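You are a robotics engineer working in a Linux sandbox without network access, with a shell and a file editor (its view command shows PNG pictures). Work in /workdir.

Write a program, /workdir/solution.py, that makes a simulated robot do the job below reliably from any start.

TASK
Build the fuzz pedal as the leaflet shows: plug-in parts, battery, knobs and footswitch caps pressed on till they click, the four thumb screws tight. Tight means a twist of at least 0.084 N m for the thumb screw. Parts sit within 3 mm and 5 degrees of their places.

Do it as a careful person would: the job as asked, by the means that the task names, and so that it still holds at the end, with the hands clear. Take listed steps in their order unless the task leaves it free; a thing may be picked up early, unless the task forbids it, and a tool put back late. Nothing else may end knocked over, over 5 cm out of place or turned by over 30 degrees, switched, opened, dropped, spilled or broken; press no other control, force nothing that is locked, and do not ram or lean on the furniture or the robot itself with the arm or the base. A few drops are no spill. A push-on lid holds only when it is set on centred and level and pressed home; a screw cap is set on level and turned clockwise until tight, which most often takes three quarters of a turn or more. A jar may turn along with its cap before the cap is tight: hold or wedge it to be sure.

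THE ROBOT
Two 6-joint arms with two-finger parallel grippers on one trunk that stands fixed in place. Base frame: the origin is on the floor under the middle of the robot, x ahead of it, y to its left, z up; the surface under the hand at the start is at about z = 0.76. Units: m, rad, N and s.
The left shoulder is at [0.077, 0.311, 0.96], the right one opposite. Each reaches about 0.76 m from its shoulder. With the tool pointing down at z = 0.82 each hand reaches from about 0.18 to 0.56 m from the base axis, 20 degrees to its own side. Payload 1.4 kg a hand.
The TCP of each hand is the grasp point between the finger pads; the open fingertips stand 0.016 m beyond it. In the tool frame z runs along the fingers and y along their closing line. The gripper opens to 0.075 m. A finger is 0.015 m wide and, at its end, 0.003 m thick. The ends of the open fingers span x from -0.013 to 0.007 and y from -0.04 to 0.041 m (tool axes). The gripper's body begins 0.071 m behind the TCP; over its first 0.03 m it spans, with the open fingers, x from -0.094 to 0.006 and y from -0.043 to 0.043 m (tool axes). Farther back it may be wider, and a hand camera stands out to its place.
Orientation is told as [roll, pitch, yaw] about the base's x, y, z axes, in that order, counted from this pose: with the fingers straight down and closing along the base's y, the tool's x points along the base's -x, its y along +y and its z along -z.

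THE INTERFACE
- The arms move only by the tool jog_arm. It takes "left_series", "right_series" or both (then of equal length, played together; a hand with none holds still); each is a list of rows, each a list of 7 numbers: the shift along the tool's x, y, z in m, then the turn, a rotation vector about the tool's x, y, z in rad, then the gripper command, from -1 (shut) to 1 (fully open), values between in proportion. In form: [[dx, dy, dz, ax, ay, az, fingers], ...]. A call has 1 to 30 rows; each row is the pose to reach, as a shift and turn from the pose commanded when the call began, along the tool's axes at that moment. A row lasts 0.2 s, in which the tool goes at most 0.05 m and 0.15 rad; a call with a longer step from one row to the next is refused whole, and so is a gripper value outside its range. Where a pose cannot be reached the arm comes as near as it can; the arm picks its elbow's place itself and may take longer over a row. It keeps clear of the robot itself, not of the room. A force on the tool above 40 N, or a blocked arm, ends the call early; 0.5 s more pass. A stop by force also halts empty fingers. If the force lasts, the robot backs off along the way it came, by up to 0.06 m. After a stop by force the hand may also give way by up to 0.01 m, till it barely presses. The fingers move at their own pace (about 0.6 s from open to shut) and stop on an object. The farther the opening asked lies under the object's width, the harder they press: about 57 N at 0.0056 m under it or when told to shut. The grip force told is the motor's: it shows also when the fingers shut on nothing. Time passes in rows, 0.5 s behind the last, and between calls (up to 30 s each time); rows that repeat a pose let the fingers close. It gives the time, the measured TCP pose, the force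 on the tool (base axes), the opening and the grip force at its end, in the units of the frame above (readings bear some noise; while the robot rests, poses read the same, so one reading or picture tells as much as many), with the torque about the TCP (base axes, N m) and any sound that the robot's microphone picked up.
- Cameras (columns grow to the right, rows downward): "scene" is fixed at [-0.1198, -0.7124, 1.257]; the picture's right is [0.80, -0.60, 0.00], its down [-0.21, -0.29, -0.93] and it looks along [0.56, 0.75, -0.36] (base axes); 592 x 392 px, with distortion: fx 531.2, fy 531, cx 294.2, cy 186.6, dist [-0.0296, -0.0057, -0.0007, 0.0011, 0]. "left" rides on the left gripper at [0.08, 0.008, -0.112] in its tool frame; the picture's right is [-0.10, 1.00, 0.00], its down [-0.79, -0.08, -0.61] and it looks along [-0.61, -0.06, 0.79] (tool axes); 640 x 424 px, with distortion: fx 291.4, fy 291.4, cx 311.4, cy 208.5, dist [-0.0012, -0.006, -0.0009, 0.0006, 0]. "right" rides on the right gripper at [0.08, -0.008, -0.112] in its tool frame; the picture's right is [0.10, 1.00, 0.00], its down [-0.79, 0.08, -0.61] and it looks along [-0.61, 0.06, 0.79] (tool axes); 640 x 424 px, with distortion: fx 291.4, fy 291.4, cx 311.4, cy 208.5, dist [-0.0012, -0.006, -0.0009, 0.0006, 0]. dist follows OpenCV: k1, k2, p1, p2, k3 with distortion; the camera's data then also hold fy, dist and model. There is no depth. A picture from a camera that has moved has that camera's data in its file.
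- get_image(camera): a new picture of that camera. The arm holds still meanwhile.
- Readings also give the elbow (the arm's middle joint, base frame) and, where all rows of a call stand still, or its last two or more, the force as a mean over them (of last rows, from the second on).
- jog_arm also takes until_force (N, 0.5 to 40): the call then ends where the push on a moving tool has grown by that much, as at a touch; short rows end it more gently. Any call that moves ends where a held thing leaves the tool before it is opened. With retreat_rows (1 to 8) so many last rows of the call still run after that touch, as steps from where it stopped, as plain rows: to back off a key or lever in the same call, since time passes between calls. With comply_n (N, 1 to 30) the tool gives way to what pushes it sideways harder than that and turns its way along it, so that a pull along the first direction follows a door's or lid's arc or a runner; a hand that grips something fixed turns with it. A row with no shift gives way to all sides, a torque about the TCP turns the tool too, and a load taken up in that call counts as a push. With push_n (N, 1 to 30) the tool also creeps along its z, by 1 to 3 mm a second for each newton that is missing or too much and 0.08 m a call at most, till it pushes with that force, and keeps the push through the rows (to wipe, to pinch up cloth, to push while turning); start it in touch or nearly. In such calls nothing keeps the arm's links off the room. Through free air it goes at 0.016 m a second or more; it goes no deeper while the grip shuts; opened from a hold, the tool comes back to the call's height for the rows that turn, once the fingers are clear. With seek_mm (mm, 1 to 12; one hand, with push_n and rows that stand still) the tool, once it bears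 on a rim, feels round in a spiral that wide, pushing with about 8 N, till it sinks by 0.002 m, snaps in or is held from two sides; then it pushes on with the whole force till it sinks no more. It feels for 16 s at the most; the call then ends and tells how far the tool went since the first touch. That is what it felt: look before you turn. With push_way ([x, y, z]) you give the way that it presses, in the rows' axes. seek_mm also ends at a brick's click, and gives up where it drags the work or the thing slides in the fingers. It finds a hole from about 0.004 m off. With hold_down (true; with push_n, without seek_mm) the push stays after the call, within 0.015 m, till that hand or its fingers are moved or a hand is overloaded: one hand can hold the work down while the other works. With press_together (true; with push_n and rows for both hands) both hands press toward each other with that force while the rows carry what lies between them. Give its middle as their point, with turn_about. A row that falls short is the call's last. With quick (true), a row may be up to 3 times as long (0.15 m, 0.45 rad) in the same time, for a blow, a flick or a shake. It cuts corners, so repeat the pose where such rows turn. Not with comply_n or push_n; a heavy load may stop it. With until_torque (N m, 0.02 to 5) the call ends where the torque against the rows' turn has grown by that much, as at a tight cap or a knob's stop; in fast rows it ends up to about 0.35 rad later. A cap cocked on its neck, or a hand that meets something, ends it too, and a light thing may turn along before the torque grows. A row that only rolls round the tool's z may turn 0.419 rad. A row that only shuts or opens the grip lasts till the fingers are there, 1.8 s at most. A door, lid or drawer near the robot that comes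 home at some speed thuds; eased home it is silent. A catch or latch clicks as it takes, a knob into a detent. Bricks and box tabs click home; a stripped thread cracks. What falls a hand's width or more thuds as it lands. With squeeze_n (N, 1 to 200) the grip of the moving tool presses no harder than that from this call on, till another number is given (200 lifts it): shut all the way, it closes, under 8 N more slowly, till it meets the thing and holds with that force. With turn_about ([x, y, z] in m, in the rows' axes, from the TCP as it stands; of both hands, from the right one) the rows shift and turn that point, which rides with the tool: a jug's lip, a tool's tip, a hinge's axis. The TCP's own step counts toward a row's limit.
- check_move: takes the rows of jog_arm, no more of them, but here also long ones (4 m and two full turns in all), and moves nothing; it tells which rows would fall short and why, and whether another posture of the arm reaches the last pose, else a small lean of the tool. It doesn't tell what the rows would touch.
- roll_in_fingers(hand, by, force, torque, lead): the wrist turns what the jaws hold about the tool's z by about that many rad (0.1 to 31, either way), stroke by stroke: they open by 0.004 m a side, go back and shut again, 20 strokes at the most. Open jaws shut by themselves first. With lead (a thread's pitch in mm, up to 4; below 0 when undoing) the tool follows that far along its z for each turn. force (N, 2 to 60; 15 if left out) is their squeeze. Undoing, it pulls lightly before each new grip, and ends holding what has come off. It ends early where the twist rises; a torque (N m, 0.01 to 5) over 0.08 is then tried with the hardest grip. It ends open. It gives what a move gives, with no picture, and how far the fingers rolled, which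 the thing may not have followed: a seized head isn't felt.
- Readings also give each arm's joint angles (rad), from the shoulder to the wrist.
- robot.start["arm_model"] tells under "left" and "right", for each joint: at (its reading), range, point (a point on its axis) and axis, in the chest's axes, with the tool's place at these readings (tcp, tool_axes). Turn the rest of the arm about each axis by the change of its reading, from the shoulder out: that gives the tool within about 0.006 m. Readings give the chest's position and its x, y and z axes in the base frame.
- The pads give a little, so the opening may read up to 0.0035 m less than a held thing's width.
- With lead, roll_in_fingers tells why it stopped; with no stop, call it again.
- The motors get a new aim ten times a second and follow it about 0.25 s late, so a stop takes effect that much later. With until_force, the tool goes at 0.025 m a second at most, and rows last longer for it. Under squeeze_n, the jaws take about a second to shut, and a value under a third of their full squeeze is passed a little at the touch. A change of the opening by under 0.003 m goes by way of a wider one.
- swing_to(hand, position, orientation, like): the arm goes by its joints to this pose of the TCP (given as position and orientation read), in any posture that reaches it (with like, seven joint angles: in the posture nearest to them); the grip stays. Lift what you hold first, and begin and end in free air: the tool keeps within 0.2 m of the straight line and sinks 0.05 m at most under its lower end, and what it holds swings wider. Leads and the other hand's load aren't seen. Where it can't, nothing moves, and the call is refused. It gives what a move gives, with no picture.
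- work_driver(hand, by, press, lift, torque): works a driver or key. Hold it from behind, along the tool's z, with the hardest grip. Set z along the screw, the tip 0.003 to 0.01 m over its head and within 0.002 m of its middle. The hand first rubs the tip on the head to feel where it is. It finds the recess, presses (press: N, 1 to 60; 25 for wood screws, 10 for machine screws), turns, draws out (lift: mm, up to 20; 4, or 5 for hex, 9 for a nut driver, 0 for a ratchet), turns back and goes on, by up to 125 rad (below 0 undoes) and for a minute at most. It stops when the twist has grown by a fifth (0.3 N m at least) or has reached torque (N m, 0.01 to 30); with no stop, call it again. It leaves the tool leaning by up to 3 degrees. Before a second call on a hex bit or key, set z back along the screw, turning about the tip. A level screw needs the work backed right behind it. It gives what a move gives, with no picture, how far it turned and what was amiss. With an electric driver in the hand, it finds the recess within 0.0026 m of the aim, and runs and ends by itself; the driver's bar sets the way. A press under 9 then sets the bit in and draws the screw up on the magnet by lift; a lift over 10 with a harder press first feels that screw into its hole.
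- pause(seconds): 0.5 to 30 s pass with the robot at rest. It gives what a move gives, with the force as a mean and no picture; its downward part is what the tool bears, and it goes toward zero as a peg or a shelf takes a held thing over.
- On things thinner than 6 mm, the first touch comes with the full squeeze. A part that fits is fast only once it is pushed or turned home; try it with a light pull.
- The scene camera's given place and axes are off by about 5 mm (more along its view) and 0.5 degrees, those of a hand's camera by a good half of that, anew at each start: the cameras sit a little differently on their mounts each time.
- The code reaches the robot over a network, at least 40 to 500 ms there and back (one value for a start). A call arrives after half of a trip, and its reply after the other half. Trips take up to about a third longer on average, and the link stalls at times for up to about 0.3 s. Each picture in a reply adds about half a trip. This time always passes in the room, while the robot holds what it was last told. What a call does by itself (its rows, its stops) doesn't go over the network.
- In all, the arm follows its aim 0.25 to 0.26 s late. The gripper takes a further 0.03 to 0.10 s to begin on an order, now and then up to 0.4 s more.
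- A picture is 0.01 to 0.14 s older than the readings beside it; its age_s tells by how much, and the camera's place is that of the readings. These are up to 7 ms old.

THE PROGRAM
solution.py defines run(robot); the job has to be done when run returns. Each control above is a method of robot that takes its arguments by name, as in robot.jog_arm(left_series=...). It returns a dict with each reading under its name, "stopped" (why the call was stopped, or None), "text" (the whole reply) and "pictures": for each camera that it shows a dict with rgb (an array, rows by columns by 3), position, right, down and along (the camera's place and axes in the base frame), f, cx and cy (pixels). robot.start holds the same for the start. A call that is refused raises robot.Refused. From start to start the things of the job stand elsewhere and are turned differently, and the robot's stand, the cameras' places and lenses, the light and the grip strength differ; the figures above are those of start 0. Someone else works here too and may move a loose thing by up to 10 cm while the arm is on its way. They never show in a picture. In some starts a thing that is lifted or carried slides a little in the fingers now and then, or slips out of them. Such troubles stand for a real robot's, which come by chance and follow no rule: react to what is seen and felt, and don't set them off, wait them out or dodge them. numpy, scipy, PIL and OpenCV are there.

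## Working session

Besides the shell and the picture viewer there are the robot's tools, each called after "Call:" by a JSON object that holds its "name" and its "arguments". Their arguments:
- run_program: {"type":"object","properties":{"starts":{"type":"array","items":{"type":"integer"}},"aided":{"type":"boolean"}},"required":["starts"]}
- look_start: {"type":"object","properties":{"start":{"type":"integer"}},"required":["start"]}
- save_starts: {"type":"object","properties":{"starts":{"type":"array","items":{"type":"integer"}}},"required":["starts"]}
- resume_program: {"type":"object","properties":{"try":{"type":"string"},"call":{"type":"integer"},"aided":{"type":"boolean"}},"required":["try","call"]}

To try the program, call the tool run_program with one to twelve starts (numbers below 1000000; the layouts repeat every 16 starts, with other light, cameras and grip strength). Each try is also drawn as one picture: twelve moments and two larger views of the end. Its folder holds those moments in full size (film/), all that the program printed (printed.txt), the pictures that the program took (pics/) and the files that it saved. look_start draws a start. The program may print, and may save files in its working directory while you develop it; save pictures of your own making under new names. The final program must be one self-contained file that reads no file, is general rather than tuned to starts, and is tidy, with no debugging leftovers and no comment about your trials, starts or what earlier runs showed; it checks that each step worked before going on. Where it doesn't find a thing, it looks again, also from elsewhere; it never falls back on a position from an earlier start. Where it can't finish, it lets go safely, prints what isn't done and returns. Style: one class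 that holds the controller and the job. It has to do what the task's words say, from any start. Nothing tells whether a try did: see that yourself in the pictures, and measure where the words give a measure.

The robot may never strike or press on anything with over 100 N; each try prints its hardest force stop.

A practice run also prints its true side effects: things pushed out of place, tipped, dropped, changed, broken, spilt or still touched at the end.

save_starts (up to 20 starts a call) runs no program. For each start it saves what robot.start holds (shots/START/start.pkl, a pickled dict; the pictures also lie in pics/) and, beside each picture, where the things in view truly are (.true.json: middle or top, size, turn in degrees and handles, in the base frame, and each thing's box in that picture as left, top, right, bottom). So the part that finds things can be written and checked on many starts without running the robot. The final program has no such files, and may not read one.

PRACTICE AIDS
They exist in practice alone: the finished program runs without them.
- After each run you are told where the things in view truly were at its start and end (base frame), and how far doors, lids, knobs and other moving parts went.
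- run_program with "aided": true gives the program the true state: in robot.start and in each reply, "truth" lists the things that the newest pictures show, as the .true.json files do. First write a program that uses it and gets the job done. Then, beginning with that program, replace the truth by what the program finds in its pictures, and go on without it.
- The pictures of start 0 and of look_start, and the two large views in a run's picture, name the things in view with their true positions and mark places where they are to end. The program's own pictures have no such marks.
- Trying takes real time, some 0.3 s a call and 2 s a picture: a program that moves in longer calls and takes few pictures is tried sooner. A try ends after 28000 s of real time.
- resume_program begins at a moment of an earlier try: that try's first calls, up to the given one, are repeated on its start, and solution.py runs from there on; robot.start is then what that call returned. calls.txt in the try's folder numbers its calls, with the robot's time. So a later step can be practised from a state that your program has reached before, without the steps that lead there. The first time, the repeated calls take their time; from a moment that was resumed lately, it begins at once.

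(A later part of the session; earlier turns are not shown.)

```bash
cd /workdir/runs; sed -n 17,175p 018_start1/log.txt | cut -c1-150
```

```text
  43 ===== board 0 cpu 54
  45 plan board direct contact [22.3 0.0 8.5] w 11.4 lean 38 37
  56 gripped 10.7 pre: board s0.66 n496 u2.2 calls 11
  58 lifted 10.7 board s0.62 n459 u1.1 [25.4 0.0 4.4]
  60  aim enclosure s0.61 n283 u4.2 board s0.64 n459 u0.8 [-3.1 -0.3 16.6][0.1 0.5 -0.3]
  68  lined 8 [0.0 0.0 12.6][-0.0 -0.1 0.2]
  69  aim enclosure s0.53 n265 u5.9 board s0.64 n459 u0.4 [0.7 0.6 12.4][0.2 -0.4 0.5]
  77  lined 8 [0.9 0.1 9.4][0.0 -0.4 -0.2]
  78   down [0.6 0.2 8.7][0.1 -0.3 -0.1] [-1.3 1.2 3.1]
  79   push 1 [0.4 0.5 8.6][0.1 -0.2 -0.1] [0.9 -0.7 0.2]
  80   down [-0.3 1.3 11.5][0.2 -0.1 -0.1] [0.8 -0.5 -1.7]
  81  aim enclosure s0.61 n262 u3.3 board s0.62 n459 u0.5 [-0.2 1.2 11.8][0.2 0.0 -0.2]
  85  lined 4 [-0.1 0.0 9.9][-0.2 0.0 0.1]
  86   down [2.2 -1.8 9.6][-0.5 -0.5 0.1] [-1.1 1.0 4.4]
  87   push 1 [1.1 -0.3 9.1][-0.2 -0.2 0.1] [-0.1 -0.6 -1.6]
  88   down [-0.8 1.5 12.7][0.2 0.2 0.0] [0.0 0.1 -1.3]
  89  aim enclosure s0.59 n270 u3.1 board s0.63 n459 u0.2 [-0.6 1.3 12.8][0.3 0.2 -0.1]
  92  lined 3 [0.6 0.1 9.3][0.2 0.1 -0.1]
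  93   down [-0.0 0.5 2.7][0.2 0.1 -0.1] [-0.6 -0.2 0.9]
  93 ENTERED board
  94   down [-0.0 0.3 0.3][0.1 0.1 -0.0] [-1.6 -0.3 4.4]
 100 sits True [-0.2 0.1 -0.4][-0.6 0.2 -0.3]
 100 CK board
 100 ===== capacitor 1 cpu 57
 107 cand capacitor 27 s0.56 c0.68 [471.4 224.4 783.3] t2 [27, 26, 26]
 107 plan capacitor direct contact [0.0 0.0 13.9] w 10.6 lean 2 1
 117 gripped 9.6 pre: capacitor s0.72 n41 u2.1 calls 10
 119 lifted 9.6 capacitor unseen [3.1 -0.0 24.1]
 121  aim board s0.60 n459 u2.7 capacitor unseen [-0.0 0.8 15.7][0.5 -0.1 0.0]
 123  lined 2 [-0.2 -0.0 9.1][0.2 -0.1 -0.7]
 124  aim board s0.61 n457 u2.7 capacitor unseen [-0.0 0.0 8.7][0.3 -0.0 -0.7]
 127  lined 3 [-0.2 0.0 7.3][0.3 0.1 -0.9]
 128   down [0.1 -0.4 5.3][0.0 -0.1 -0.1] [0.6 -1.4 4.0]
 129   push 1 [-0.1 -0.3 5.4][0.1 -0.1 0.0] [-1.1 1.4 0.9]
 130   push 1 [0.1 -0.5 4.5][0.0 -0.2 0.1] [-0.6 -0.2 0.1]
 131   down [-0.1 -0.2 7.9][0.2 0.0 0.1] [1.6 -1.5 -1.6]
 132  aim board s0.57 n453 u15.8 capacitor unseen [-0.4 -0.1 4.7][1.8 0.7 -0.3]
 136  lined 4 [-0.3 0.0 6.9][-0.1 0.3 1.0]
 137   down [-0.1 0.6 1.2][0.0 0.1 0.2] [-0.4 0.0 2.1]
 137 ENTERED capacitor
 138   down [-0.0 0.5 0.7][0.0 -0.0 0.2] [1.9 -1.5 4.6]
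 139   push 7 [-1.0 1.0 -0.3][0.1 0.2 0.2] [-2.7 2.2 5.7]
 140   !! None heard: snap
 140   push 10 [-1.3 0.7 -2.9][0.0 0.3 0.2] [-0.7 0.1 8.3]
 141   push 8 [-1.3 1.0 -3.0][0.1 0.3 0.2] [-1.6 0.8 6.1]
 152 cand capacitor 31 s0.70 c0.56 [384.1 -10.1 771.2] t1 [30, 30, 25]
 152 sits True [-0.0 -0.0 0.2][-0.1 0.0 -3.7]
 152 CK capacitor
 152 ===== capacitor 2 cpu 78
 159 cand capacitor 39 s0.69 c0.71 [586.3 104.8 781.6] t3 [39, 39, 39]
 159 plan capacitor direct contact [0.0 0.0 13.7] w 10.6 lean 28 29
 171 gripped 9.4 pre: capacitor s0.53 n49 u1.6 calls 12
 173 lifted 9.4 capacitor unseen [8.9 0.0 22.1]
 175  aim board s0.69 n432 u2.4 capacitor unseen [-3.6 2.4 15.6][0.2 0.4 0.1]
 180  lined 5 [0.1 0.0 9.6][-0.5 -0.5 1.7]
 181  aim board s0.67 n419 u1.8 capacitor unseen [0.0 0.0 9.4][-0.5 -0.4 1.7]
 182  lined 1 [-0.1 0.2 7.0][-0.7 -0.6 2.9]
 183   down [0.1 0.2 4.7][-0.0 -0.2 0.1] [-0.4 -0.1 3.3]
 184   push 1 [-0.3 0.6 4.7][0.0 -0.1 0.1] [-0.4 0.5 0.2]
 185   push 1 [-0.3 0.7 3.4][0.1 -0.1 0.1] [-1.3 1.2 -0.6]
 186   down [0.4 -0.2 6.7][-0.1 -0.2 0.1] [-0.3 -0.6 -1.8]
 187  aim board s0.63 n407 u22.8 capacitor unseen [0.0 -0.3 3.6][-2.3 0.1 0.4]
 195  lined 8 [0.1 -0.5 7.1][0.4 0.8 -3.2]
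 196   down [-0.7 0.4 0.6][0.3 0.2 -0.1] [-2.1 2.9 0.0]
 196 ENTERED capacitor
 197   down [-0.3 0.1 0.3][0.4 0.2 -0.4] [1.1 -2.4 4.5]
 198   push 7 [-1.0 0.1 -0.1][0.3 0.4 -0.5] [0.1 -0.5 5.4]
 199   push 10 [-1.7 0.4 -1.5][0.4 0.5 -0.5] [0.3 -1.3 7.3]
 200   !! None heard: snap
 200   push 13 [-2.2 0.5 -3.7][0.4 0.7 -0.5] [0.6 0.2 10.2]
 201   push 8 [-1.6 0.6 -3.6][0.4 0.5 -0.5] [-0.6 1.6 7.2]
 212 cand capacitor 28 s0.84 c0.52 [382.7 52.5 771.3] t3 [28, 27, 27]
 212 sits True [0.6 0.0 -1.1][1.9 -1.2 -0.2]
 212 CK capacitor
 212 ===== chip 3 cpu 87
 219 cand chip 25 s0.70 c0.47 [493.4 185.6 783.4] t4 [25, 25, 25]
 219 plan chip direct contact [-0.2 0.0 10.4] w 19.7 lean 3 1
 225 gripped 18.7 pre: chip s0.81 n38 u1.6 calls 6
 227 lifted 18.6 chip unseen [-0.6 -0.0 24.4]
 229  aim board s0.68 n326 u4.8 chip unseen [-0.8 -0.2 17.4][0.3 0.1 -0.2]
 237  lined 8 [0.6 0.2 8.9][0.2 -0.2 -1.7]
 238  aim board s0.66 n315 u3.2 chip unseen [1.7 0.3 8.9][0.3 -0.2 -1.7]
 245  lined 7 [-0.2 0.2 7.2][0.3 0.4 -1.2]
 246   down [1.2 -0.5 4.1][-0.2 -0.2 0.0] [2.2 -2.6 -0.2]
 247   push 1 [1.0 -0.3 3.6][-0.3 -0.2 0.0] [-0.4 0.6 -0.3]
 248   push 1 [1.1 -0.4 1.8][-0.4 -0.4 0.0] [-1.7 0.4 1.0]
 248 ENTERED chip
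 249   down [0.7 -0.5 1.6][-0.2 -0.1 0.0] [-3.1 2.8 2.6]
 250   push 7 [1.1 -0.3 1.3][-0.1 -0.2 0.0] [1.3 -1.0 6.9]
 251   !! None heard: snap
 251   push 10 [1.1 0.1 -1.2][-0.1 -0.4 -0.0] [-1.0 0.0 7.5]
 252   push 8 [1.1 0.2 -1.2][-0.1 -0.4 -0.0] [-0.1 -0.2 7.2]
 264 cand chip 3 s0.58 c0.04 [360.2 19.7 771.5] t0 [1]
 264 NOT THERE
 270 cand chip 8 s0.25 c0.61 [399.8 96.3 763.3] t0 [6, 6, 3]
 276 cand chip -38 s0.24 c0.40 [400.5 96.3 761.2] t2 [-40, -40, -40]
 276 NOT THERE
 283 cand chip -6 s0.41 c0.05 [328.6 -48.2 777.7] t179 [-7, -13, -14]
 283 NOT THERE
 289 cand chip 8 s0.50 c0.38 [363.8 101.5 764.0] t0 [8, 7, 7]
 296 cand chip 9 s0.24 c0.47 [375.0 100.6 756.4] t4 [7, 5, 5]
 296 sits False [15.6 80.6 -16.1][-2.7 2.3 99.7]
Setback: the chip is not in its seat.
 306 cand chip -5 s0.15 c0.26 [375.5 101.7 756.6] t4 [-11, -17, -21]
 306 NOT THERE
 312 cand chip 15 s0.37 c0.77 [404.2 100.4 756.6] t0 [13, 13, 13]
 319 cand chip -24 s0.18 c0.16 [398.5 99.0 756.6] t0 [-39, -40, -40]
 319 NOT THERE
 326 cand chip -1 s0.21 c0.23 [375.3 100.9 757.3] t0 [-1, -2, -2]
 326 NOT THERE
 332 cand chip 6 s0.30 c0.23 [490.1 186.6 794.8] t180 [2, 2, 0]
 339 cand chip 8 s0.44 c0.10 [492.1 186.2 793.9] t179 [8, 7, 6]
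 339 NOT THERE
 345 cand chip 17 s0.42 c0.62 [310.4 99.1 756.9] t1 [15, 6, 5]
 351 cand chip 5 s0.32 c0.36 [308.5 98.8 757.0] t0 [4, 4, 4]
 351 NOT THERE
 358 cand chip -26 s0.09 c0.00 [323.7 207.2 759.3] t9 []
 358 NOT THERE
 364 cand chip 6 s0.16 c0.38 [452.8 63.0 756.4] t0 [6, 4, 2]
 371 cand chip -8 s0.22 c0.15 [435.1 51.3 756.3] t0 [-13, -13, -19]
 371 NOT THERE
 377 cand chip 11 s0.33 c0.62 [380.4 -36.7 769.3] t70 [10, 10, 10]
 383 cand chip -4 s0.34 c0.24 [377.3 -52.2 777.3] t180 [-5, -8, -9]
 383 NOT THERE
 389 cand chip 7 s0.24 c0.36 [369.7 99.6 758.5] t0 [6, 5, 4]
 389 NOT THERE
 395 cand chip 6 s0.32 c0.34 [532.7 138.9 786.0] t70 [5, 5, 4]
 402 cand chip 8 s0.46 c0.24 [542.1 139.4 782.1] t0 [6, 5, 2]
 402 NOT THERE
 409 cand chip 7 s0.69 c0.13 [492.1 185.0 780.7] t1 [7, 7, 5]
 409 NOT THERE
 415 cand chip 2 s0.38 c0.21 [488.2 188.1 796.1] t160 [1, 1, 0]
 421 cand chip 2 s0.23 c0.31 [432.6 -10.7 759.6] t70 [-2, -2, -4]
 427 cand chip -3 s0.38 c0.17 [258.3 295.1 756.5] t3 [-3, -4, -4]
 433 cand chip 8 s0.37 c0.21 [491.6 185.4 792.5] t179 [5, 5, 5]
 440 cand chip 7 s0.66 c0.13 [491.9 186.3 781.1] t1 [7, 6, 3]
 440 NOT THERE
 446 cand chip 12 s0.37 c0.74 [473.2 -116.5 756.0] t0 [12, 10, 10]
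 453 cand chip 4 s0.20 c0.50 [486.3 -116.4 757.3] t0 [4, 4, 3]
 453 NOT THERE
 460 cand chip 0 s0.24 c0.29 [470.6 -188.8 755.9] t1 [-4, -4, -6]
 460 NOT THERE
 466 cand chip 11 s0.27 c0.49 [289.8 -88.4 757.7] t0 [10, 9, 6]
 472   !! None left hand out of reach, approached as far as the arm can: row 3 (row 3: the arm would meet the robot's body; short by 0.017 m and 0.0 r
 473 cand chip -16 s0.11 c0.11 [292.9 -73.8 757.3] t0 [-16, -16, -17]
 473 NOT THERE
 480 cand chip 8 s0.39 c0.22 [540.8 137.3 792.9] t172 [5, 5, 5]
 487 cand chip 8 s0.51 c0.20 [542.1 140.0 782.1] t1 [8, 2, -1]
 487 NOT THERE
 494 cand chip 8 s0.53 c0.12 [596.3 156.7 792.3] t174 [8, 7, -5]
 494 NOT THERE
 500 cand chip -8 s0.25 c0.11 [688.8 14.3 761.1] t70 [-8, -8, -8]
 506 cand chip 3 s0.62 c0.30 [635.9 217.5 792.1] t180 [3, 3, 1]
 512 cand chip 4 s0.21 c0.40 [487.5 362.5 756.3] t0 [3, 0, -1]
 518 cand chip -1 s0.19 c0.34 [388.5 359.8 760.9] t70 [-3, -4, -5]
 524 cand chip -1 s0.24 c0.31 [606.3 330.0 759.0] t70 [-2, -3, -4]
 530 cand chip -4 s0.18 c0.22 [668.7 361.3 765.9] t90 [-4, -5, -6]
Setback: a chip is not to be found.
 541 cand chip 9 s0.36 c0.32 [540.4 137.2 791.4] t180 [6, 5, 4]
```

```bash
cd /workdir/runs; sed -n 17,36p 018_start3/log.txt | cut -c1-150; for s in 0 2 3 4 5; do echo "== $s"; sed -n '/===== battery/,$p' 018_start$s/log.txt | cut -c1-130 | head -32; done
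```

```text
  42 ===== board 0 cpu 53
  44 plan board direct contact [22.3 0.0 8.5] w 11.4 lean 37 37
  56 gripped 10.7 pre: board s0.62 n500 u2.0 calls 12
Setback: the board has slipped out of the fingers.
  66   !! None left hand out of reach, approached as far as the arm can: row 19 (row 19: joint 4 at its end (1 is at the shoulder); short by 0.009 m a
  67 outline board True [615.91 183.07 795.66] yaw -0.5 tilt 0.0
  73 tour board s0.52 n385 u2.7 ; board s0.60 n475 u2.0 [617.43 183.1  795.44] yaw -0.4 tilt 0.1
  73 plan board direct contact [22.3 0.0 8.5] w 11.4 lean 37 37
  82 gripped 10.8 pre: board s0.62 n500 u3.4 calls 9
  84 lifted 10.8 board s0.59 n456 u1.7 [25.3 -0.4 3.3]
  86  aim enclosure s0.58 n259 u3.1 board s0.60 n455 u1.1 [-2.1 2.0 17.5][0.4 0.4 -0.5]
  94  lined 8 [0.1 -0.0 10.9][0.1 0.1 -0.2]
  95  aim enclosure s0.63 n255 u2.7 board s0.59 n458 u0.8 [0.1 -0.2 10.8][0.2 0.1 -0.5]
 102  lined 7 [-0.4 -0.0 9.4][0.2 0.2 -0.0]
 103   down [-0.1 -0.3 5.3][0.1 0.2 0.0] [-0.3 0.3 0.5]
 104   push 1 [-1.3 0.7 4.8][0.3 0.5 0.0] [-0.6 0.8 -0.8]
 104 ENTERED board
 105   down [0.2 -0.6 0.4][-0.1 0.0 0.1] [0.1 -0.8 2.6]
 111 sits True [-0.2 -0.7 -0.1][0.7 0.3 -0.1]
 111 CK board
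== 0
1181 ===== battery 7 cpu 360
1188 cand battery -5 s0.40 c0.38 [493.6 201.2 790.4] t15 [-8, -14, -15]
1188 NOT THERE
1194 cand battery 52 s0.63 c0.59 [494.5 202.1 792.5] t12 [49, 38, -25]
1201 cand battery 62 s0.65 c0.41 [495.0 201.0 793.6] t15 [61, 6, 6]
1201 plan battery direct contact [0.0 0.9 15.6] w 46.8 lean 23 8
1209 gripped 47.5 pre: battery s0.73 n93 u2.3 calls 8
1211 lifted 47.8 battery unseen [-2.4 -0.9 27.9]
1214  aim enclosure s0.88 n184 u5.7 battery unseen [1.5 -0.2 17.5][-0.2 -0.5 -0.5]
1219  lined 5 [-0.3 -0.1 9.0][0.3 0.1 0.7]
1220  aim enclosure s0.89 n171 u4.2 battery unseen [-0.5 -0.2 8.8][0.3 0.1 0.7]
1227  lined 7 [-0.3 -0.1 7.5][0.2 0.2 0.2]
1228   down [0.4 -0.7 5.8][0.0 -0.1 0.1] [0.4 -0.6 3.2]
1229   push 1 [-0.5 0.0 6.2][0.2 0.1 0.1] [-3.1 2.5 -1.1]
1230   push 1 [-0.4 -0.2 5.4][0.2 0.1 0.2] [-0.3 -0.7 -0.4]
1232  aim enclosure s0.88 n170 u4.7 battery unseen [-0.8 -0.2 5.4][0.2 0.1 0.2]
1239  lined 7 [-0.2 0.1 5.5][-0.0 -0.1 -0.5]
1240   down [0.0 -0.8 4.4][-0.1 -0.0 -0.4] [0.8 -0.6 4.3]
1241   push 1 [-0.0 -0.7 4.4][-0.1 0.0 -0.4] [0.3 0.4 0.5]
1242   push 1 [-0.5 -0.3 4.5][0.0 0.1 -0.4] [-2.9 2.4 -0.7]
1243   down [-0.8 -0.1 6.6][0.1 0.3 -0.5] [-1.2 -0.3 -4.2]
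1244  aim enclosure s0.87 n170 u6.6 battery unseen [-0.8 -0.2 5.7][0.1 -0.0 -0.4]
1246  lined 2 [0.6 0.0 7.1][-0.0 -0.5 -0.8]
1247   down [0.8 -0.5 4.7][-0.2 -0.0 -0.3] [-2.2 1.9 2.5]
1248   push 1 [0.6 -0.2 4.8][-0.2 -0.1 -0.3] [0.6 -0.5 0.0]
1249   push 1 [1.0 -0.4 4.4][-0.3 -0.2 -0.3] [3.3 -2.5 -0.1]
1250   down [0.4 0.2 6.7][0.0 0.1 -0.3] [-1.7 1.0 -4.0]
1251  aim enclosure s0.89 n167 u9.7 battery unseen [-0.4 -0.2 5.5][-0.2 -0.5 -0.2]
1258  lined 7 [0.1 -0.1 8.1][0.2 -0.6 0.5]
1259   down [2.2 -2.4 5.3][-0.7 -0.7 0.1] [-0.3 -0.4 3.9]
1260   push 1 [2.6 -2.5 6.1][-0.6 -0.7 0.1] [-2.0 1.7 0.0]
1261   push 1 [2.9 -2.2 6.1][-0.4 -0.8 0.3] [-2.6 1.7 -0.8]
== 2
1002 ===== battery 7 cpu 304
1010 cand battery 75 s0.63 c0.46 [550.8 226.1 780.8] t4 [75, 7, -15]
1010 plan battery direct contact [-0.2 0.9 14.1] w 46.8 lean 11 7
1016 gripped 47.6 pre: battery s0.81 n93 u3.6 calls 6
1018 lifted 47.6 battery unseen [2.0 -0.9 25.2]
1020  aim enclosure s0.82 n186 u4.3 battery unseen [-2.8 -0.3 14.5][0.2 0.6 -0.1]
1028  lined 8 [-0.3 0.1 8.2][0.1 -0.2 -0.2]
1029  aim enclosure s0.55 n182 u2.8 battery unseen [-0.0 0.1 8.2][0.1 -0.2 -0.1]
1031  lined 2 [-0.2 -0.2 7.1][0.1 -0.0 0.2]
1032   down [-0.3 -0.6 5.3][-0.0 0.0 0.0] [-1.6 0.6 4.0]
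1033   push 1 [-0.3 -0.5 5.2][-0.0 0.0 0.0] [-0.1 0.0 -2.0]
1034   push 1 [-0.3 -0.6 4.1][-0.1 -0.0 0.1] [-0.9 0.7 -0.3]
1036  aim enclosure s0.84 n176 u6.6 battery unseen [0.7 -0.8 4.0][-0.0 -0.5 0.1]
1044  lined 8 [-0.7 0.7 6.9][0.2 0.2 -0.2]
1045   down [0.2 -0.4 4.3][-0.1 -0.0 -0.1] [1.6 0.4 3.7]
1046   push 1 [0.2 -0.4 4.3][-0.1 -0.0 -0.1] [1.0 -0.9 0.1]
1047   push 1 [0.3 -0.5 3.4][-0.1 -0.0 -0.1] [0.8 0.2 -0.3]
1049  aim enclosure s0.81 n175 u4.6 battery unseen [0.3 -0.6 4.3][-0.0 0.3 0.1]
1056  lined 7 [0.9 0.1 6.9][0.1 0.0 -0.2]
1057   down [1.1 -0.4 4.4][-0.2 -0.1 -0.2] [0.7 0.5 3.3]
1058   push 1 [1.1 -0.4 4.4][-0.2 -0.1 -0.3] [0.3 0.4 0.9]
1059   push 1 [1.1 -0.4 3.0][-0.3 -0.2 -0.3] [-0.8 -0.2 -1.0]
1060   down [1.0 -0.3 5.1][-0.3 -0.3 -0.3] [1.3 -0.6 -5.0]
1061  aim enclosure s0.86 n172 u8.0 battery unseen [1.3 -0.7 3.8][-0.3 -1.0 0.1]
1069  lined 8 [-1.9 1.4 5.9][0.2 0.1 -0.1]
1070   down [0.4 -0.5 3.2][-0.3 -0.3 -0.0] [-2.0 0.6 3.4]
1071   push 1 [0.6 -0.6 2.9][-0.3 -0.4 -0.1] [0.1 0.0 0.7]
1072   push 1 [0.6 -0.4 1.9][-0.3 -0.5 -0.1] [1.0 -1.8 -0.1]
1072 ENTERED battery
1073   down [0.1 -0.2 1.6][-0.1 -0.2 -0.1] [-2.3 2.8 2.3]
1074   push 7 [0.4 0.1 1.3][-0.0 -0.3 -0.1] [-0.7 0.9 5.3]
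1075   push 10 [0.5 0.2 0.7][-0.0 -0.3 -0.1] [-0.5 -0.1 7.9]
== 3
1212 ===== battery 7 cpu 364
1220 cand battery 61 s0.65 c0.48 [541.7 218.3 780.9] t1 [59, 54, 47]
1220 plan battery direct contact [-0.6 0.9 14.1] w 46.8 lean 14 15
1229 gripped 47.4 pre: battery s0.73 n92 u3.6 calls 9
1231 lifted 47.4 battery unseen [2.4 -0.9 25.9]
1233  aim enclosure s0.73 n228 u4.3 battery unseen [-1.3 0.4 16.0][-0.1 0.6 0.1]
1241  lined 8 [-0.1 -0.1 8.2][-0.0 0.3 -0.7]
1242  aim enclosure s0.77 n194 u4.7 battery unseen [0.8 -0.7 7.7][-0.0 0.2 -0.7]
1249  lined 7 [0.6 -1.0 6.4][0.1 0.4 -1.1]
1250   down [0.5 -1.1 5.0][0.1 0.2 -0.4] [0.2 0.3 4.2]
1251   push 1 [0.5 -1.0 5.0][0.1 0.2 -0.4] [-1.2 1.4 -1.3]
1252   push 1 [0.4 -0.9 4.1][0.0 0.1 -0.4] [0.9 0.3 -1.6]
1254  aim enclosure s0.80 n184 u3.4 battery unseen [0.5 -0.8 4.6][0.0 0.0 -0.4]
1261  lined 7 [-0.1 -0.4 6.4][0.0 0.1 -0.9]
1262   down [0.3 -0.5 4.9][-0.1 -0.1 -0.2] [0.2 0.1 4.6]
1263   push 1 [-0.0 -0.1 5.1][0.0 0.0 -0.2] [0.7 0.5 -0.2]
1264   push 1 [0.0 -0.2 5.1][-0.0 0.0 -0.2] [-0.7 -0.1 -0.2]
1265   down [-2.0 1.9 10.1][0.4 0.5 -0.2] [0.5 -0.5 -2.1]
1266  aim enclosure s0.74 n219 u5.6 battery unseen [-0.8 1.4 10.4][0.4 0.3 0.1]
1274  lined 8 [1.1 -0.8 7.6][0.0 0.1 -0.2]
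1275   down [1.4 -1.1 4.8][-0.1 0.0 -0.2] [0.2 -1.3 4.8]
1276   push 1 [1.2 -1.0 4.8][-0.0 0.1 -0.2] [1.3 -0.7 0.6]
1277   push 1 [1.4 -0.8 4.4][-0.0 -0.0 -0.2] [1.2 -1.1 0.2]
1279  aim enclosure s0.80 n182 u10.8 battery unseen [1.3 -0.8 4.5][0.2 -0.7 0.1]
1287  lined 8 [-1.5 1.4 7.4][0.2 0.3 0.1]
1288   down [0.9 -0.3 3.8][-0.1 -0.2 0.1] [-2.1 0.8 3.2]
1289   push 1 [0.7 -0.2 3.3][-0.2 -0.2 0.1] [-0.5 -0.1 -0.3]
1290   push 1 [0.9 -0.4 2.8][-0.3 -0.3 0.1] [-0.2 0.8 1.0]
1292  aim enclosure s0.78 n189 u4.4 battery unseen [0.8 -0.6 4.3][-0.3 -0.2 0.1]
1300  lined 8 [0.1 -0.7 6.2][-0.2 -0.1 0.0]
1301   down [0.1 -0.7 3.9][-0.1 0.0 0.0] [-1.8 2.3 3.8]
1302   push 1 [0.3 -0.5 3.9][-0.0 -0.0 0.0] [-0.9 0.7 0.0]
== 4
 905 ===== battery 7 cpu 332
 913 cand battery 67 s0.70 c0.37 [479.0 267.7 782.0] t1 [50, 12, 11]
 913 plan battery direct contact [0.2 0.9 16.4] w 46.8 lean 7 8
 923 gripped 47.6 pre: battery s0.73 n94 u3.3 calls 10
 925 lifted 47.6 battery unseen [-2.4 -0.9 29.5]
 927  aim enclosure s0.85 n174 u2.5 battery unseen [-1.3 -1.2 15.2][-0.2 0.4 0.1]
 934  lined 7 [0.0 -0.3 8.8][-0.1 0.1 -0.5]
 935  aim enclosure s0.86 n175 u4.5 battery unseen [0.6 -0.5 8.9][-0.1 -0.0 -0.5]
 938  lined 3 [-0.2 -0.3 6.6][0.1 0.2 -0.3]
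 939   down [0.5 -1.4 4.7][-0.3 0.0 -0.2] [1.3 -1.3 3.9]
 940   push 1 [0.3 -1.2 4.5][-0.2 0.0 -0.2] [1.0 -1.8 1.2]
 941   push 1 [-0.2 -0.8 3.1][-0.3 0.0 -0.2] [-1.7 0.2 -0.1]
 943  aim enclosure s0.66 n171 u4.5 battery unseen [-0.4 -0.3 4.7][-0.0 0.2 -0.2]
 950  lined 7 [-0.2 0.1 6.0][-0.0 -0.1 0.1]
 951   down [0.5 -0.4 4.1][-0.1 -0.2 0.1] [-2.3 2.2 2.0]
 952   push 1 [0.4 -0.3 4.1][-0.1 -0.2 0.1] [0.5 -0.7 -0.6]
 953   push 1 [0.5 -0.1 3.7][-0.1 -0.3 0.1] [1.7 -1.3 -0.7]
 954   down [0.7 0.0 7.7][-0.2 -0.5 0.1] [1.2 -2.0 -4.3]
 955  aim enclosure s0.89 n169 u19.7 battery unseen [0.8 -1.1 3.6][-0.1 -2.1 0.5]
 963  lined 8 [0.8 0.2 7.2][-0.4 -0.3 0.2]
 964   down [1.4 -0.2 2.6][-0.2 -0.2 0.1] [-2.4 2.1 0.7]
 965   push 1 [1.1 -0.1 1.8][-0.2 -0.1 0.1] [-0.7 -0.9 -1.4]
 965 ENTERED battery
 966   down [1.2 -0.6 1.1][-0.3 -0.3 0.0] [-1.2 1.8 0.8]
 967   push 7 [2.1 -0.3 -0.1][-0.2 -0.5 -0.0] [-1.7 1.7 3.8]
 968   push 10 [2.5 0.4 -2.2][0.1 -0.6 -0.0] [-0.8 0.6 6.4]
 969   !! None heard: snap
 969   push 13 [2.8 0.3 -5.9][0.1 -0.6 -0.0] [-0.9 -0.7 10.2]
 970   push 8 [2.6 0.5 -5.7][0.1 -0.6 -0.0] [2.3 -2.1 7.3]
 982 cand battery 14 s0.64 c0.28 [319.5 19.1 767.5] t3 [6, 3, -5]
 982 sits True [1.1 -1.1 -0.8][0.8 -3.2 -0.1]
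 982 CK battery
== 5
 891 ===== battery 7 cpu 271
 899 cand battery 56 s0.62 c0.44 [530.2 224.0 780.0] t1 [55, 9, 8]
 899 plan battery direct contact [-0.2 0.9 14.1] w 46.8 lean 9 7
 908 gripped 47.5 pre: battery s0.71 n92 u2.9 calls 9
 910 lifted 47.5 battery unseen [2.0 -0.9 24.8]
 912  aim enclosure s0.75 n177 u3.6 battery unseen [-2.5 0.7 14.8][0.3 -0.0 -0.1]
 915  lined 3 [-0.3 0.1 8.6][-0.3 0.3 -0.1]
 916  aim enclosure s0.62 n175 u4.4 battery unseen [-0.4 -0.3 8.9][-0.3 0.4 -0.1]
 918  lined 2 [0.2 0.0 6.5][-0.2 0.2 0.1]
 919   down [0.1 0.4 5.7][0.1 0.1 0.0] [0.9 -0.7 4.6]
 920   push 1 [-0.3 0.7 5.5][0.1 0.1 0.0] [0.1 -0.5 0.7]
 921   push 1 [-0.3 0.7 5.5][0.1 0.1 0.0] [1.3 0.0 1.7]
 922   down [-2.0 2.2 9.8][0.3 0.3 0.0] [0.2 0.5 -2.2]
 923  aim enclosure s0.75 n171 u6.4 battery unseen [-1.2 2.7 9.2][0.4 0.6 0.0]
 925  lined 2 [0.0 -0.1 6.3][-0.4 0.0 -0.4]
 926   down [0.2 -0.2 5.2][-0.4 -0.0 -0.2] [-1.7 1.7 3.1]
 927   push 1 [0.1 -0.1 5.5][-0.3 0.0 -0.2] [0.2 -0.8 0.9]
 928   push 1 [0.5 0.1 5.4][-0.3 -0.1 -0.1] [-1.2 -0.3 0.9]
 929   down [-0.7 1.4 8.7][-0.1 0.0 -0.1] [-0.4 -0.2 -2.1]
 930  aim enclosure s0.79 n173 u4.9 battery unseen [-0.0 2.0 8.2][-0.1 -0.2 -0.1]
 933  lined 3 [0.8 0.3 6.9][-0.2 -0.0 0.3]
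 934   down [0.7 -0.1 3.9][-0.2 0.1 0.2] [-1.5 2.2 3.1]
 935   push 1 [0.4 -0.2 3.8][-0.2 0.2 0.2] [0.8 -0.8 -0.5]
 936   push 1 [0.4 -0.2 3.4][-0.3 0.1 0.2] [-0.6 -0.3 0.0]
 937   down [1.4 -1.1 9.2][-0.5 -0.1 0.2] [0.2 -0.1 -1.2]
 938  aim enclosure s0.75 n184 u3.2 battery unseen [1.7 -1.6 9.5][-0.6 -0.2 0.2]
 946  lined 8 [0.1 -0.2 6.6][-0.5 -0.1 0.2]
 947   down [0.0 -0.1 3.7][-0.4 -0.0 0.2] [-1.4 2.1 3.7]
 948   push 1 [0.0 -0.1 3.8][-0.4 -0.0 0.2] [-0.7 0.7 -0.3]
 949   push 1 [0.0 -0.1 2.9][-0.5 -0.1 0.2] [-0.1 0.2 -0.9]
 951  aim enclosure s0.79 n166 u5.9 battery unseen [0.5 -0.8 3.4][-0.7 -0.7 0.4]
 958  lined 7 [0.1 -0.8 6.9][-0.3 -0.1 -0.1]
```

```bash
cd /workdir/runs; sed -n 1,24p 018_start0/log.txt | cut -c1-150; grep -n "cand\|plan\|Setback\|=====" 018_start0/log.txt | sed -n 9,75p | cut -c1-150; cat ../dev/t9.py
```

```text
   2 outline board False 
   2 outline board False 
   2 outline board False 
   2 outline board False 
   4 outline board False 
   4 outline board True [608.09 196.67 786.89] yaw 3.8 tilt 0.0
  18 outline parts tray True [558.05 189.62 785.62] yaw 0.8 tilt 0.0
  18 cand battery 59 s0.69 c0.50 [487.6 202.9 785.2] t16 [57, 37, 33]
  18 cand relay 16 s0.42 c0.55 [616.0 103.6 790.9] t90 [16, 15, 15]
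  18 cand capacitor 18 s0.35 c0.88 [551.0 101.2 802.5] t180 [14, 13, 11]
  18 cand capacitor 11 s0.34 c0.68 [582.6 267.1 784.3] t1 [10, 8, 7]
  18 cand chip 20 s0.21 c0.68 [554.1 148.4 795.5] t179 [16, 16, 15]
  18 cand transistor 10 s0.24 c0.44 [481.6 141.4 789.4] t90 [10, 9, 9]
  18 cand transistor 9 s0.31 c0.34 [545.9 219.7 784.3] t1 [8, 6, 5]
  20 outline enclosure True [562.82  -9.32 761.52] yaw 0.7 tilt 0.0
  25 tour enclosure s0.54 n327 u5.2 ; enclosure s0.63 n408 u7.2 [567.87 -13.4  756.75] yaw 0.7 tilt 0.4
  25 plan enclosure direct contact [-25.1 71.0 30.9] w 3.0 lean 22 23
  38 gripped 2.3 pre: enclosure s0.55 n441 u5.7 calls 13
  47 outline enclosure True [359.91  22.31 759.97] yaw 0.4 tilt 0.0
  52 tour enclosure s0.61 n330 u4.3 ; enclosure s0.58 n362 u4.8 [363.48  20.82 758.  ] yaw 0.3 tilt 0.1
  52 CK prepared
  52 ===== board 0 cpu 67
  54 plan board direct contact [22.3 0.0 8.5] w 11.4 lean 38 37
  63 gripped 10.9 pre: board s0.59 n437 u3.9 calls 9
22:  52 ===== board 0 cpu 67
23:  54 plan board direct contact [22.3 0.0 8.5] w 11.4 lean 38 37
50: 116 ===== capacitor 1 cpu 70
51: 123 cand capacitor 29 s0.53 c0.86 [558.3 99.4 804.3] t179 [29, 16, 16]
52:Setback: the capacitor lies where it cannot be gripped.
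53: 135 cand capacitor 32 s0.55 c0.87 [558.3 99.5 804.4] t177 [32, 32, 16]
54:Setback: no grip takes the capacitor where it is to go.
55: 147 cand capacitor 31 s0.55 c0.86 [557.7 99.3 804.8] t179 [30, 30, 15]
56:Setback: no grip takes the capacitor where it is to go.
57: 159 cand capacitor 32 s0.56 c0.87 [557.5 99.1 805.0] t180 [31, 31, 17]
58:Setback: the capacitor lies where it cannot be gripped.
59: 171 cand capacitor 32 s0.58 c0.88 [557.8 99.4 805.3] t179 [32, 32, 17]
60:Setback: no grip takes the capacitor where it is to go.
63: 173 ===== capacitor 2 cpu 104
64: 180 cand capacitor 22 s0.45 c0.90 [592.8 265.4 802.9] t177 [21, 17, 17]
65:Setback: the capacitor lies where it cannot be gripped.
66: 191 cand capacitor 35 s0.61 c0.95 [592.3 266.6 804.9] t179 [35, 35, 28]
67:Setback: the capacitor lies where it cannot be gripped.
68: 203 cand capacitor 31 s0.53 c0.91 [592.8 266.1 804.5] t179 [30, 30, 29]
69:Setback: the capacitor lies where it cannot be gripped.
70: 215 cand capacitor 31 s0.52 c0.92 [592.7 266.4 804.7] t179 [30, 29, 25]
71:Setback: the capacitor lies where it cannot be gripped.
72: 227 cand capacitor 30 s0.52 c0.91 [592.5 266.5 804.8] t179 [29, 29, 27]
73:Setback: the capacitor lies where it cannot be gripped.
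76: 229 ===== chip 3 cpu 116
77: 236 cand chip 18 s0.38 c0.72 [558.2 144.8 787.8] t70 [11, 9, 7]
78: 236 plan chip REST [370.   200.   763.71] yaw 72.0 tilt 70.0 contact [-3.1 0.0 8.4] w 19.7 lean 20 20
81: 260 cand chip 11 s0.26 c0.56 [366.1 200.7 763.0] t71 [8, 6, -1]
82: 260 plan chip direct contact [-4.4 0.0 10.4] w 19.7 lean 26 47
83:Setback: the fingers did not close on the chip.
84: 287 cand chip 4 s0.29 c0.42 [375.9 212.0 759.3] t0 [1, 0, 0]
86: 293 cand chip 20 s0.35 c0.71 [371.7 198.8 762.7] t70 [19, 10, 10]
87: 299 cand chip 17 s0.31 c0.60 [373.2 198.4 762.8] t70 [11, 6, 6]
88: 299 plan chip direct contact [-2.8 0.0 10.4] w 19.7 lean 25 47
91:Setback: the board is not where it was.
94: 329 cand chip 14 s0.31 c0.51 [362.4 202.6 760.2] t1 [14, 14, 3]
96: 329 plan chip direct contact [0.0 0.0 10.4] w 10.7 lean 2 2
99:Setback: the chip has slipped out of the fingers.
100: 351 cand chip 14 s0.45 c0.44 [365.7 200.8 759.8] t1 [12, 8, 8]
102: 351 plan chip direct contact [-0.2 0.0 10.4] w 19.7 lean 1 2
103:Setback: the fingers did not close on the chip.
104: 369 cand chip -18 s0.22 c0.02 [349.6 207.4 762.3] t0 [-24, -24, -25]
106: 375 cand chip 12 s0.40 c0.68 [334.7 251.8 760.8] t0 [11, 11, 3]
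107: 381 cand chip 14 s0.26 c0.76 [333.3 251.6 771.3] t180 [10, 8, 4]
109:Setback: the chip lies where it cannot be gripped.
112: 383 ===== relay 4 cpu 141
113: 389 cand relay 53 s0.59 c0.66 [626.3 101.6 794.6] t89 [51, 47, 41]
114: 389 plan relay REST [370.   180.   766.93] yaw 90.0 tilt 90.0 contact [-3.4 0.0 12.3] w 19.7 lean 37 37
117: 415 cand relay 33 s0.60 c0.45 [368.0 180.3 770.9] t93 [32, 32, 29]
118: 415 plan relay REST [370. 180. 767.] yaw 0.0 tilt 90.0 contact [-2.2 0.0 11.9] w 19.7 lean 3 0
121: 437 cand relay 40 s0.67 c0.46 [394.7 179.6 770.5] t89 [31, 31, 26]
122: 437 plan relay REST [370.   180.   767.05] yaw 54.0 tilt 90.0 contact [-2.2 0.0 11.0] w 19.7 lean 1 0
125: 462 cand relay 35 s0.58 c0.48 [368.4 179.9 770.9] t94 [12, 11, 9]
126: 462 plan relay REST [370.   180.   767.27] yaw 0.0 tilt 90.0 contact [-2.2 0.0 11.9] w 19.7 lean 4 0
129: 486 cand relay 39 s0.66 c0.47 [393.1 179.7 770.7] t89 [31, 30, 28]
130:Setback: the relay does not come to lie well.
131: 497 cand relay 48 s0.63 c0.60 [393.4 179.8 770.7] t90 [48, 40, 30]
132: 497 plan relay REST [370.   180.   767.59] yaw 54.0 tilt 90.0 contact [-2.2 0.0 11.0] w 19.7 lean 1 0
135: 522 cand relay 43 s0.66 c0.50 [381.5 198.2 771.5] t92 [34, 34, 30]
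136: 522 plan relay REST [370.   180.   767.76] yaw 0.0 tilt 90.0 contact [-2.2 0.0 11.9] w 19.7 lean 2 0
139: 547 cand relay 40 s0.64 c0.48 [392.6 181.2 771.3] t89 [29, 29, 27]
140: 547 plan relay REST [370.   180.   768.03] yaw 54.0 tilt 90.0 contact [-2.2 0.0 11.0] w 19.7 lean 1 0
143: 575 cand relay 46 s0.67 c0.51 [384.1 197.3 771.5] t92 [38, 37, 31]
144: 575 plan relay REST [370.  180.  768.1] yaw 0.0 tilt 90.0 contact [-2.2 0.0 11.9] w 19.7 lean 2 0
147: 599 cand relay 38 s0.63 c0.46 [391.8 181.3 771.2] t89 [31, 31, 28]
148:Setback: the relay does not come to lie well.
149: 610 cand relay 49 s0.63 c0.62 [392.2 181.0 771.8] t91 [49, 43, 36]
from runner import *
from truth import truth
KIT={'left':['battery','relay','capacitor','capacitor','chip','transistor','transistor'],'right':['cap','cap','knob','knob','knob','screw','screw','screw','screw']}
def aligned(b,S,side):
    T=truth(S); n='board' if side=='left' else 'panel'; t=[t for t in T if t['name']==n][0]; P=b.T[n].pose
    ref=frame((*t['centre'][:2],0.786),about_z((t['yaw']+90)*DEG)); mine=frame((*P[:2,3],b.T['parts tray' if side=='left' else 'panel tray'].pose[2,3] if b.T['parts tray' if side=='left' else 'panel tray'].pose is not None else P[2,3]-0.012),about_z(yaw_of(P)))
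    A=mine@inverse(ref)
    return [dict(t,centre=apply(A,t['centre']),yaw=t['yaw']+90+yaw_of(A)/DEG) for t in T]
def centre(t,pose=None):
    p=apply(t.pose if pose is None else pose,t.shape.skin); return (p.min(0)+p.max(0))/2
def reshape(b):
    for t in b.things: t.shape=b.shapes[t.name]
    for v in b.views: v.gripper=gripper_shape(75.0)
    for h in b.hands: h.shape=gripper_shape(75.0)
def test(S,side,names=None,verbose=False):
    b=pickle.load(open(f'/workdir/cache/{S}{side}.pkl','rb')); b.shapes=make_shapes(); reshape(b); T=aligned(b,S,side); tray=b.T['parts tray' if side=='left' else 'panel tray']; out=[]; ims=[]
    for n in KIT[side]:
        t=b.add(n); t0=time.time()
        if names and n not in names:
            continue
        c=b.candidates(t,b.views,tray.pose[:2,3],(0.115,0.105))
        if not c: out.append(f'{n} NONE'); continue
        f=c[0]; b.put(t,b.table,f.pose,f.doubt)
        u=min([u for u in T if u['name']==n],key=lambda u:np.linalg.norm(u['centre']-centre(t)),default=None)
        e=(centre(t)-u['centre'])*1000 if u else np.full(3,99)
        rival=next((g for g in c if np.linalg.norm(centre(t,g.pose)-centre(t))>0.012 and not any(x['name']==n and np.linalg.norm(x['centre']-centre(t,g.pose))<0.008 for x in T)),None)
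        dt=tilt_of(f.pose)/DEG-(u['tilt'] if u else 0)
        dy=wrap(yaw_of(f.pose)/DEG-u['yaw'],360 if n=='battery' else 180) if u and n in('battery','relay','chip') and u['tilt']<30 else 0
        bad=np.linalg.norm(e)>2.5 or abs(dt)>10 or abs(dy)>6
        s=f"{n[:4]} m{f.merit:.0f} s{f.support*100:.0f} t{f.tinted*100:.0f} r{rival.merit if rival else 0:.0f}"+(f" BAD {e.round(0)} tilt {tilt_of(f.pose)/DEG:.0f}/{u['tilt'] if u else 0} dy {dy:.0f}" if bad else '')+(f' {time.time()-t0:.1f}s' if verbose else '')
        out.append(s)
        if bad or verbose:
            v=sorted(b.views,key=lambda v:-len(seen_marks(v,t.shape,t.pose,b.blockers(v,t,t.pose[:3,3])).index)/np.linalg.norm(v.pose[:3,3]-t.pose[:3,3]))
            for vv in v[:2]:
                im=overlay(b,vv,[t],scale=4,box='auto',pad=10,gam=0.6); cv2.putText(im,f'{S}{n[:4]}',(2,12),0,0.5,(255,255,255)); ims.append(im)
    print(S,' | '.join(out),flush=True); return ims
if __name__=='__main__':
    side=sys.argv[1]; args=sys.argv[2:]; names=[a for a in args if a.isalpha() and a!='v']
    from multiprocessing import Pool
    Ss=[int(a) for a in args if a.isdigit()] or range(16)
    with Pool(2) as p: ims=sum(p.starmap(test,[(S,side,names,'v' in args) for S in Ss],1),[])
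    if ims: tile(ims[:48],8)
```

```bash
cd /workdir/dev; cat > u1.py <<'E'
from tr import *
r=Replay('/workdir/runs/018_start0'); b=PedalBuilder(r); h=b.left; plate=h.plate
ims=[]
for x,y in ((0.58,0.2),(0.56,0.12)):
    v,=b.tour(h,[b.raised(h,frame((x-0.13,y,0.955),TOOL_DOWN))])
    ims.append(overlay(b,v,[],scale=1.5,extra=[(plate.shape,frame((0.618,0.178,0.798)))]))
tile(ims,2,'/workdir/v/u1.png')
E
python3 u1.py; grep -i -A12 "true\|start" /workdir/runs/018_start0/*.json 2>/dev/null | head -5; ls /workdir/runs/018_start0 | grep -v "^p0\|^p1\|^ck"; python3 -c "
from truth import truth
for t in truth(0): print(t['name'],t['centre'],t['yaw'],t['tilt'])"
```

```text
calls.pkl
calls.txt
film
film.png
log.txt
pics
printed.txt
solution.py
board [0.618, 0.178, 0.817] -90.0 0
panel [0.589, -0.217, 0.805] -93.0 0
transistor [0.478, 0.139, 0.793] -103.0 0
transistor [0.553, 0.208, 0.793] -160.0 0
capacitor [0.552, 0.09, 0.795] -123.0 0
capacitor [0.589, 0.256, 0.795] 116.0 0
chip [0.559, 0.134, 0.791] 69.0 69
relay [0.613, 0.101, 0.794] 38.0 0
battery [0.489, 0.194, 0.8] 18.0 16
screw [0.464, -0.138, 0.796] 177.0 0
screw [0.461, -0.186, 0.796] 177.0 0
screw [0.465, -0.253, 0.795] 28.0 0
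screw [0.456, -0.282, 0.796] 177.0 0
knob [0.503, -0.14, 0.794] -93.0 0
knob [0.499, -0.212, 0.794] -43.0 0
knob [0.495, -0.284, 0.794] 7.0 0
```

View /workdir/v/u1.png

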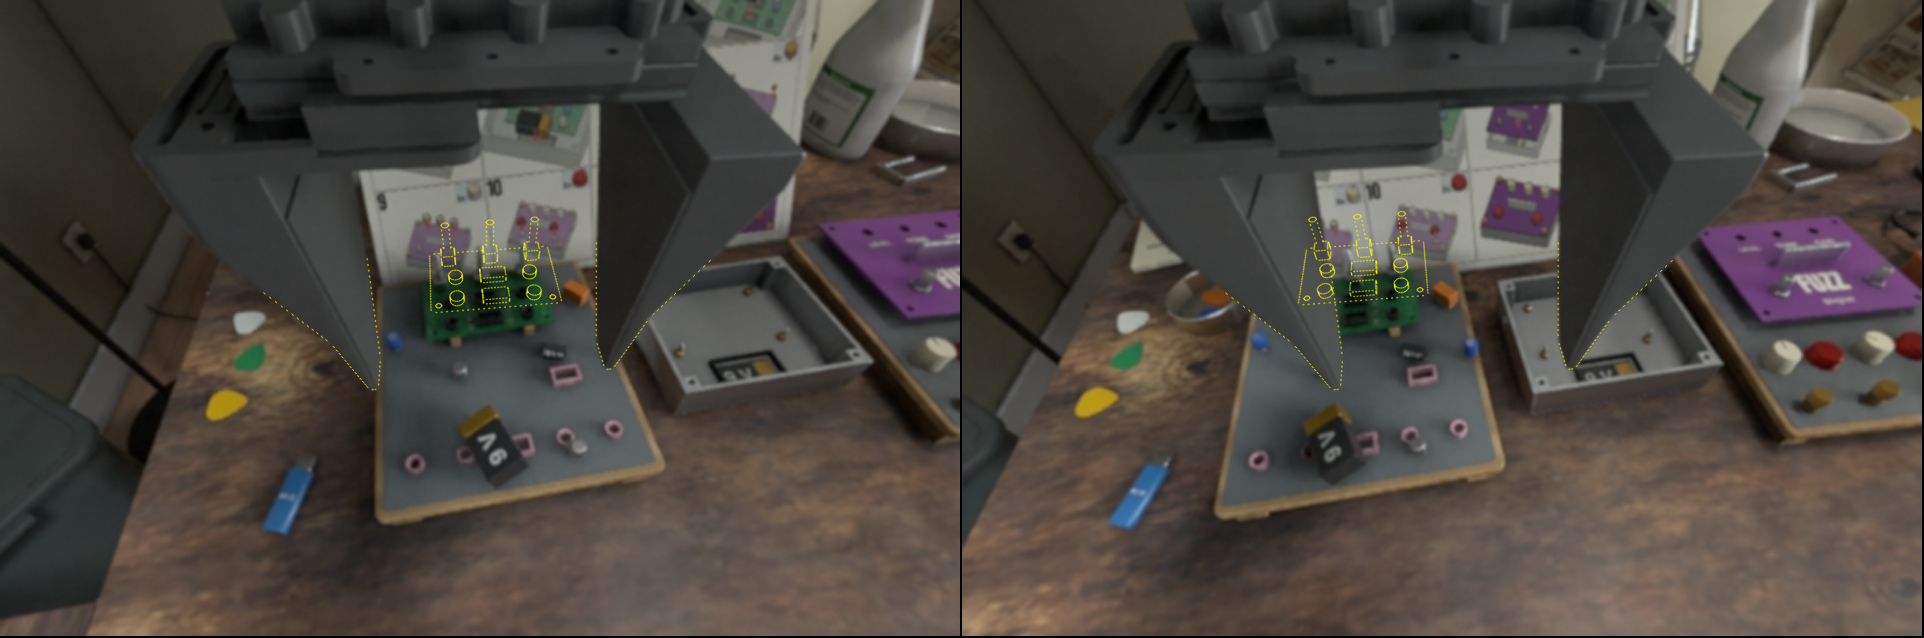

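```bash
cd /workdir/dev; cat > u1.py <<'E'
from tr import *
import glob
fits=[]
m0=prog.match
def m(*a):
    f=m0(*a); fits.append(f); return f
prog.match=m
for d in sorted(glob.glob('/workdir/runs/01[5-8]_*')):
  try:
    r=Replay(d); b=PedalBuilder(r); h=b.left; plate=h.plate
    if r.calls[2][0]!='get_image': continue
    for x,y in ((0.58,0.2),):
        v,=b.tour(h,[b.raised(h,frame((x-0.13,y,0.955),TOOL_DOWN))]); fits.clear(); t0=time.time()
        pic=b.free_tints(v,plate)
        ok=b.find_outline(plate,v,(x,y),(0.1,0.1),np.arange(0,360,7.5)*DEG,0.038)
        fits.sort(key=lambda f:-f.merit)
        print(d[-10:],f'{time.time()-t0:.1f}s',' | '.join(f'{f.merit:.0f} s{f.support:.2f} n{f.count} y{yaw_of(f.pose)/DEG:.0f}' for f in fits[:6]))
  except BaseException as e: print(d,e)
E
python3 u1.py
```

```text
   2 outline board True [618.65 189.37 797.08] yaw 2.3 tilt 0.0
015_start1 2.1s 43 s0.53 n509 y2 | 43 s0.53 n509 y2 | 43 s0.53 n509 y2 | 43 s0.53 n509 y2 | 13 s0.22 n493 y-178 | 12 s0.22 n508 y-180
   2 outline board True [615.46 168.32 796.82] yaw -2.0 tilt 0.0
015_start2 1.6s 32 s0.44 n508 y-2 | 32 s0.44 n508 y-2 | 32 s0.44 n508 y-2 | 32 s0.43 n508 y-2 | 11 s0.23 n494 y177 | 10 s0.21 n493 y173
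/workdir/runs/016_start1 [Errno 2] No such file or directory: '/workdir/runs/016_start1/calls.pkl'
   2 outline board True [618.79 189.32 797.1 ] yaw 2.3 tilt 0.0
017_start1 1.7s 43 s0.53 n509 y2 | 43 s0.53 n509 y2 | 43 s0.53 n509 y2 | 43 s0.53 n509 y2 | 13 s0.22 n493 y-178 | 13 s0.22 n493 y-178
   2 outline board True [616.49 169.24 796.8 ] yaw -2.3 tilt 0.0
017_start2 1.4s 35 s0.47 n506 y-2 | 35 s0.47 n507 y-2 | 35 s0.47 n507 y-2 | 35 s0.46 n507 y-2 | 12 s0.23 n499 y177 | 12 s0.23 n496 y176
   2 outline board True [564.61 199.37 796.71] yaw -2.0 tilt 0.0
017_start4 1.5s 56 s0.57 n523 y-2 | 56 s0.57 n523 y-2 | 56 s0.57 n523 y-2 | 56 s0.57 n523 y-2 | 14 s0.21 n494 y176 | 13 s0.20 n497 y174
   2 outline board False 
018_start0 1.4s 31 s0.40 n508 y4 | 31 s0.40 n508 y4 | 31 s0.40 n508 y4 | 31 s0.40 n508 y4 | 31 s0.39 n508 y4 | 10 s0.20 n508 y-178
   2 outline board True [618.26 189.9  797.08] yaw 2.3 tilt 0.0
018_start1 1.5s 43 s0.53 n509 y2 | 43 s0.53 n509 y2 | 43 s0.53 n509 y2 | 43 s0.53 n509 y2 | 13 s0.22 n493 y-178 | 13 s0.22 n492 y-177
   2 outline board True [620.67 168.88 797.2 ] yaw -1.9 tilt 0.0
018_start2 1.6s 32 s0.44 n508 y-2 | 32 s0.44 n508 y-2 | 32 s0.44 n508 y-2 | 32 s0.44 n507 y-2 | 12 s0.21 n495 y177 | 12 s0.22 n493 y177
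   2 outline board True [620.65 187.8  797.28] yaw 2.8 tilt 0.0
018_start3 1.5s 43 s0.51 n510 y3 | 43 s0.51 n510 y3 | 43 s0.51 n510 y3 | 43 s0.51 n510 y3 | 9 s0.19 n497 y-179 | 9 s0.19 n493 y-179
   2 outline board True [563.59 200.43 796.66] yaw -2.1 tilt 0.0
018_start4 1.4s 55 s0.57 n522 y-2 | 55 s0.57 n522 y-2 | 55 s0.57 n522 y-2 | 55 s0.57 n522 y-2 | 14 s0.22 n494 y175 | 14 s0.22 n493 y175
   2 outline board True [612.34 191.11 797.19] yaw 4.0 tilt 0.0
018_start5 1.5s 45 s0.51 n509 y4 | 44 s0.51 n510 y4 | 44 s0.51 n510 y4 | 44 s0.51 n510 y4 | 11 s0.20 n484 y-175 | 11 s0.20 n484 y-175
```

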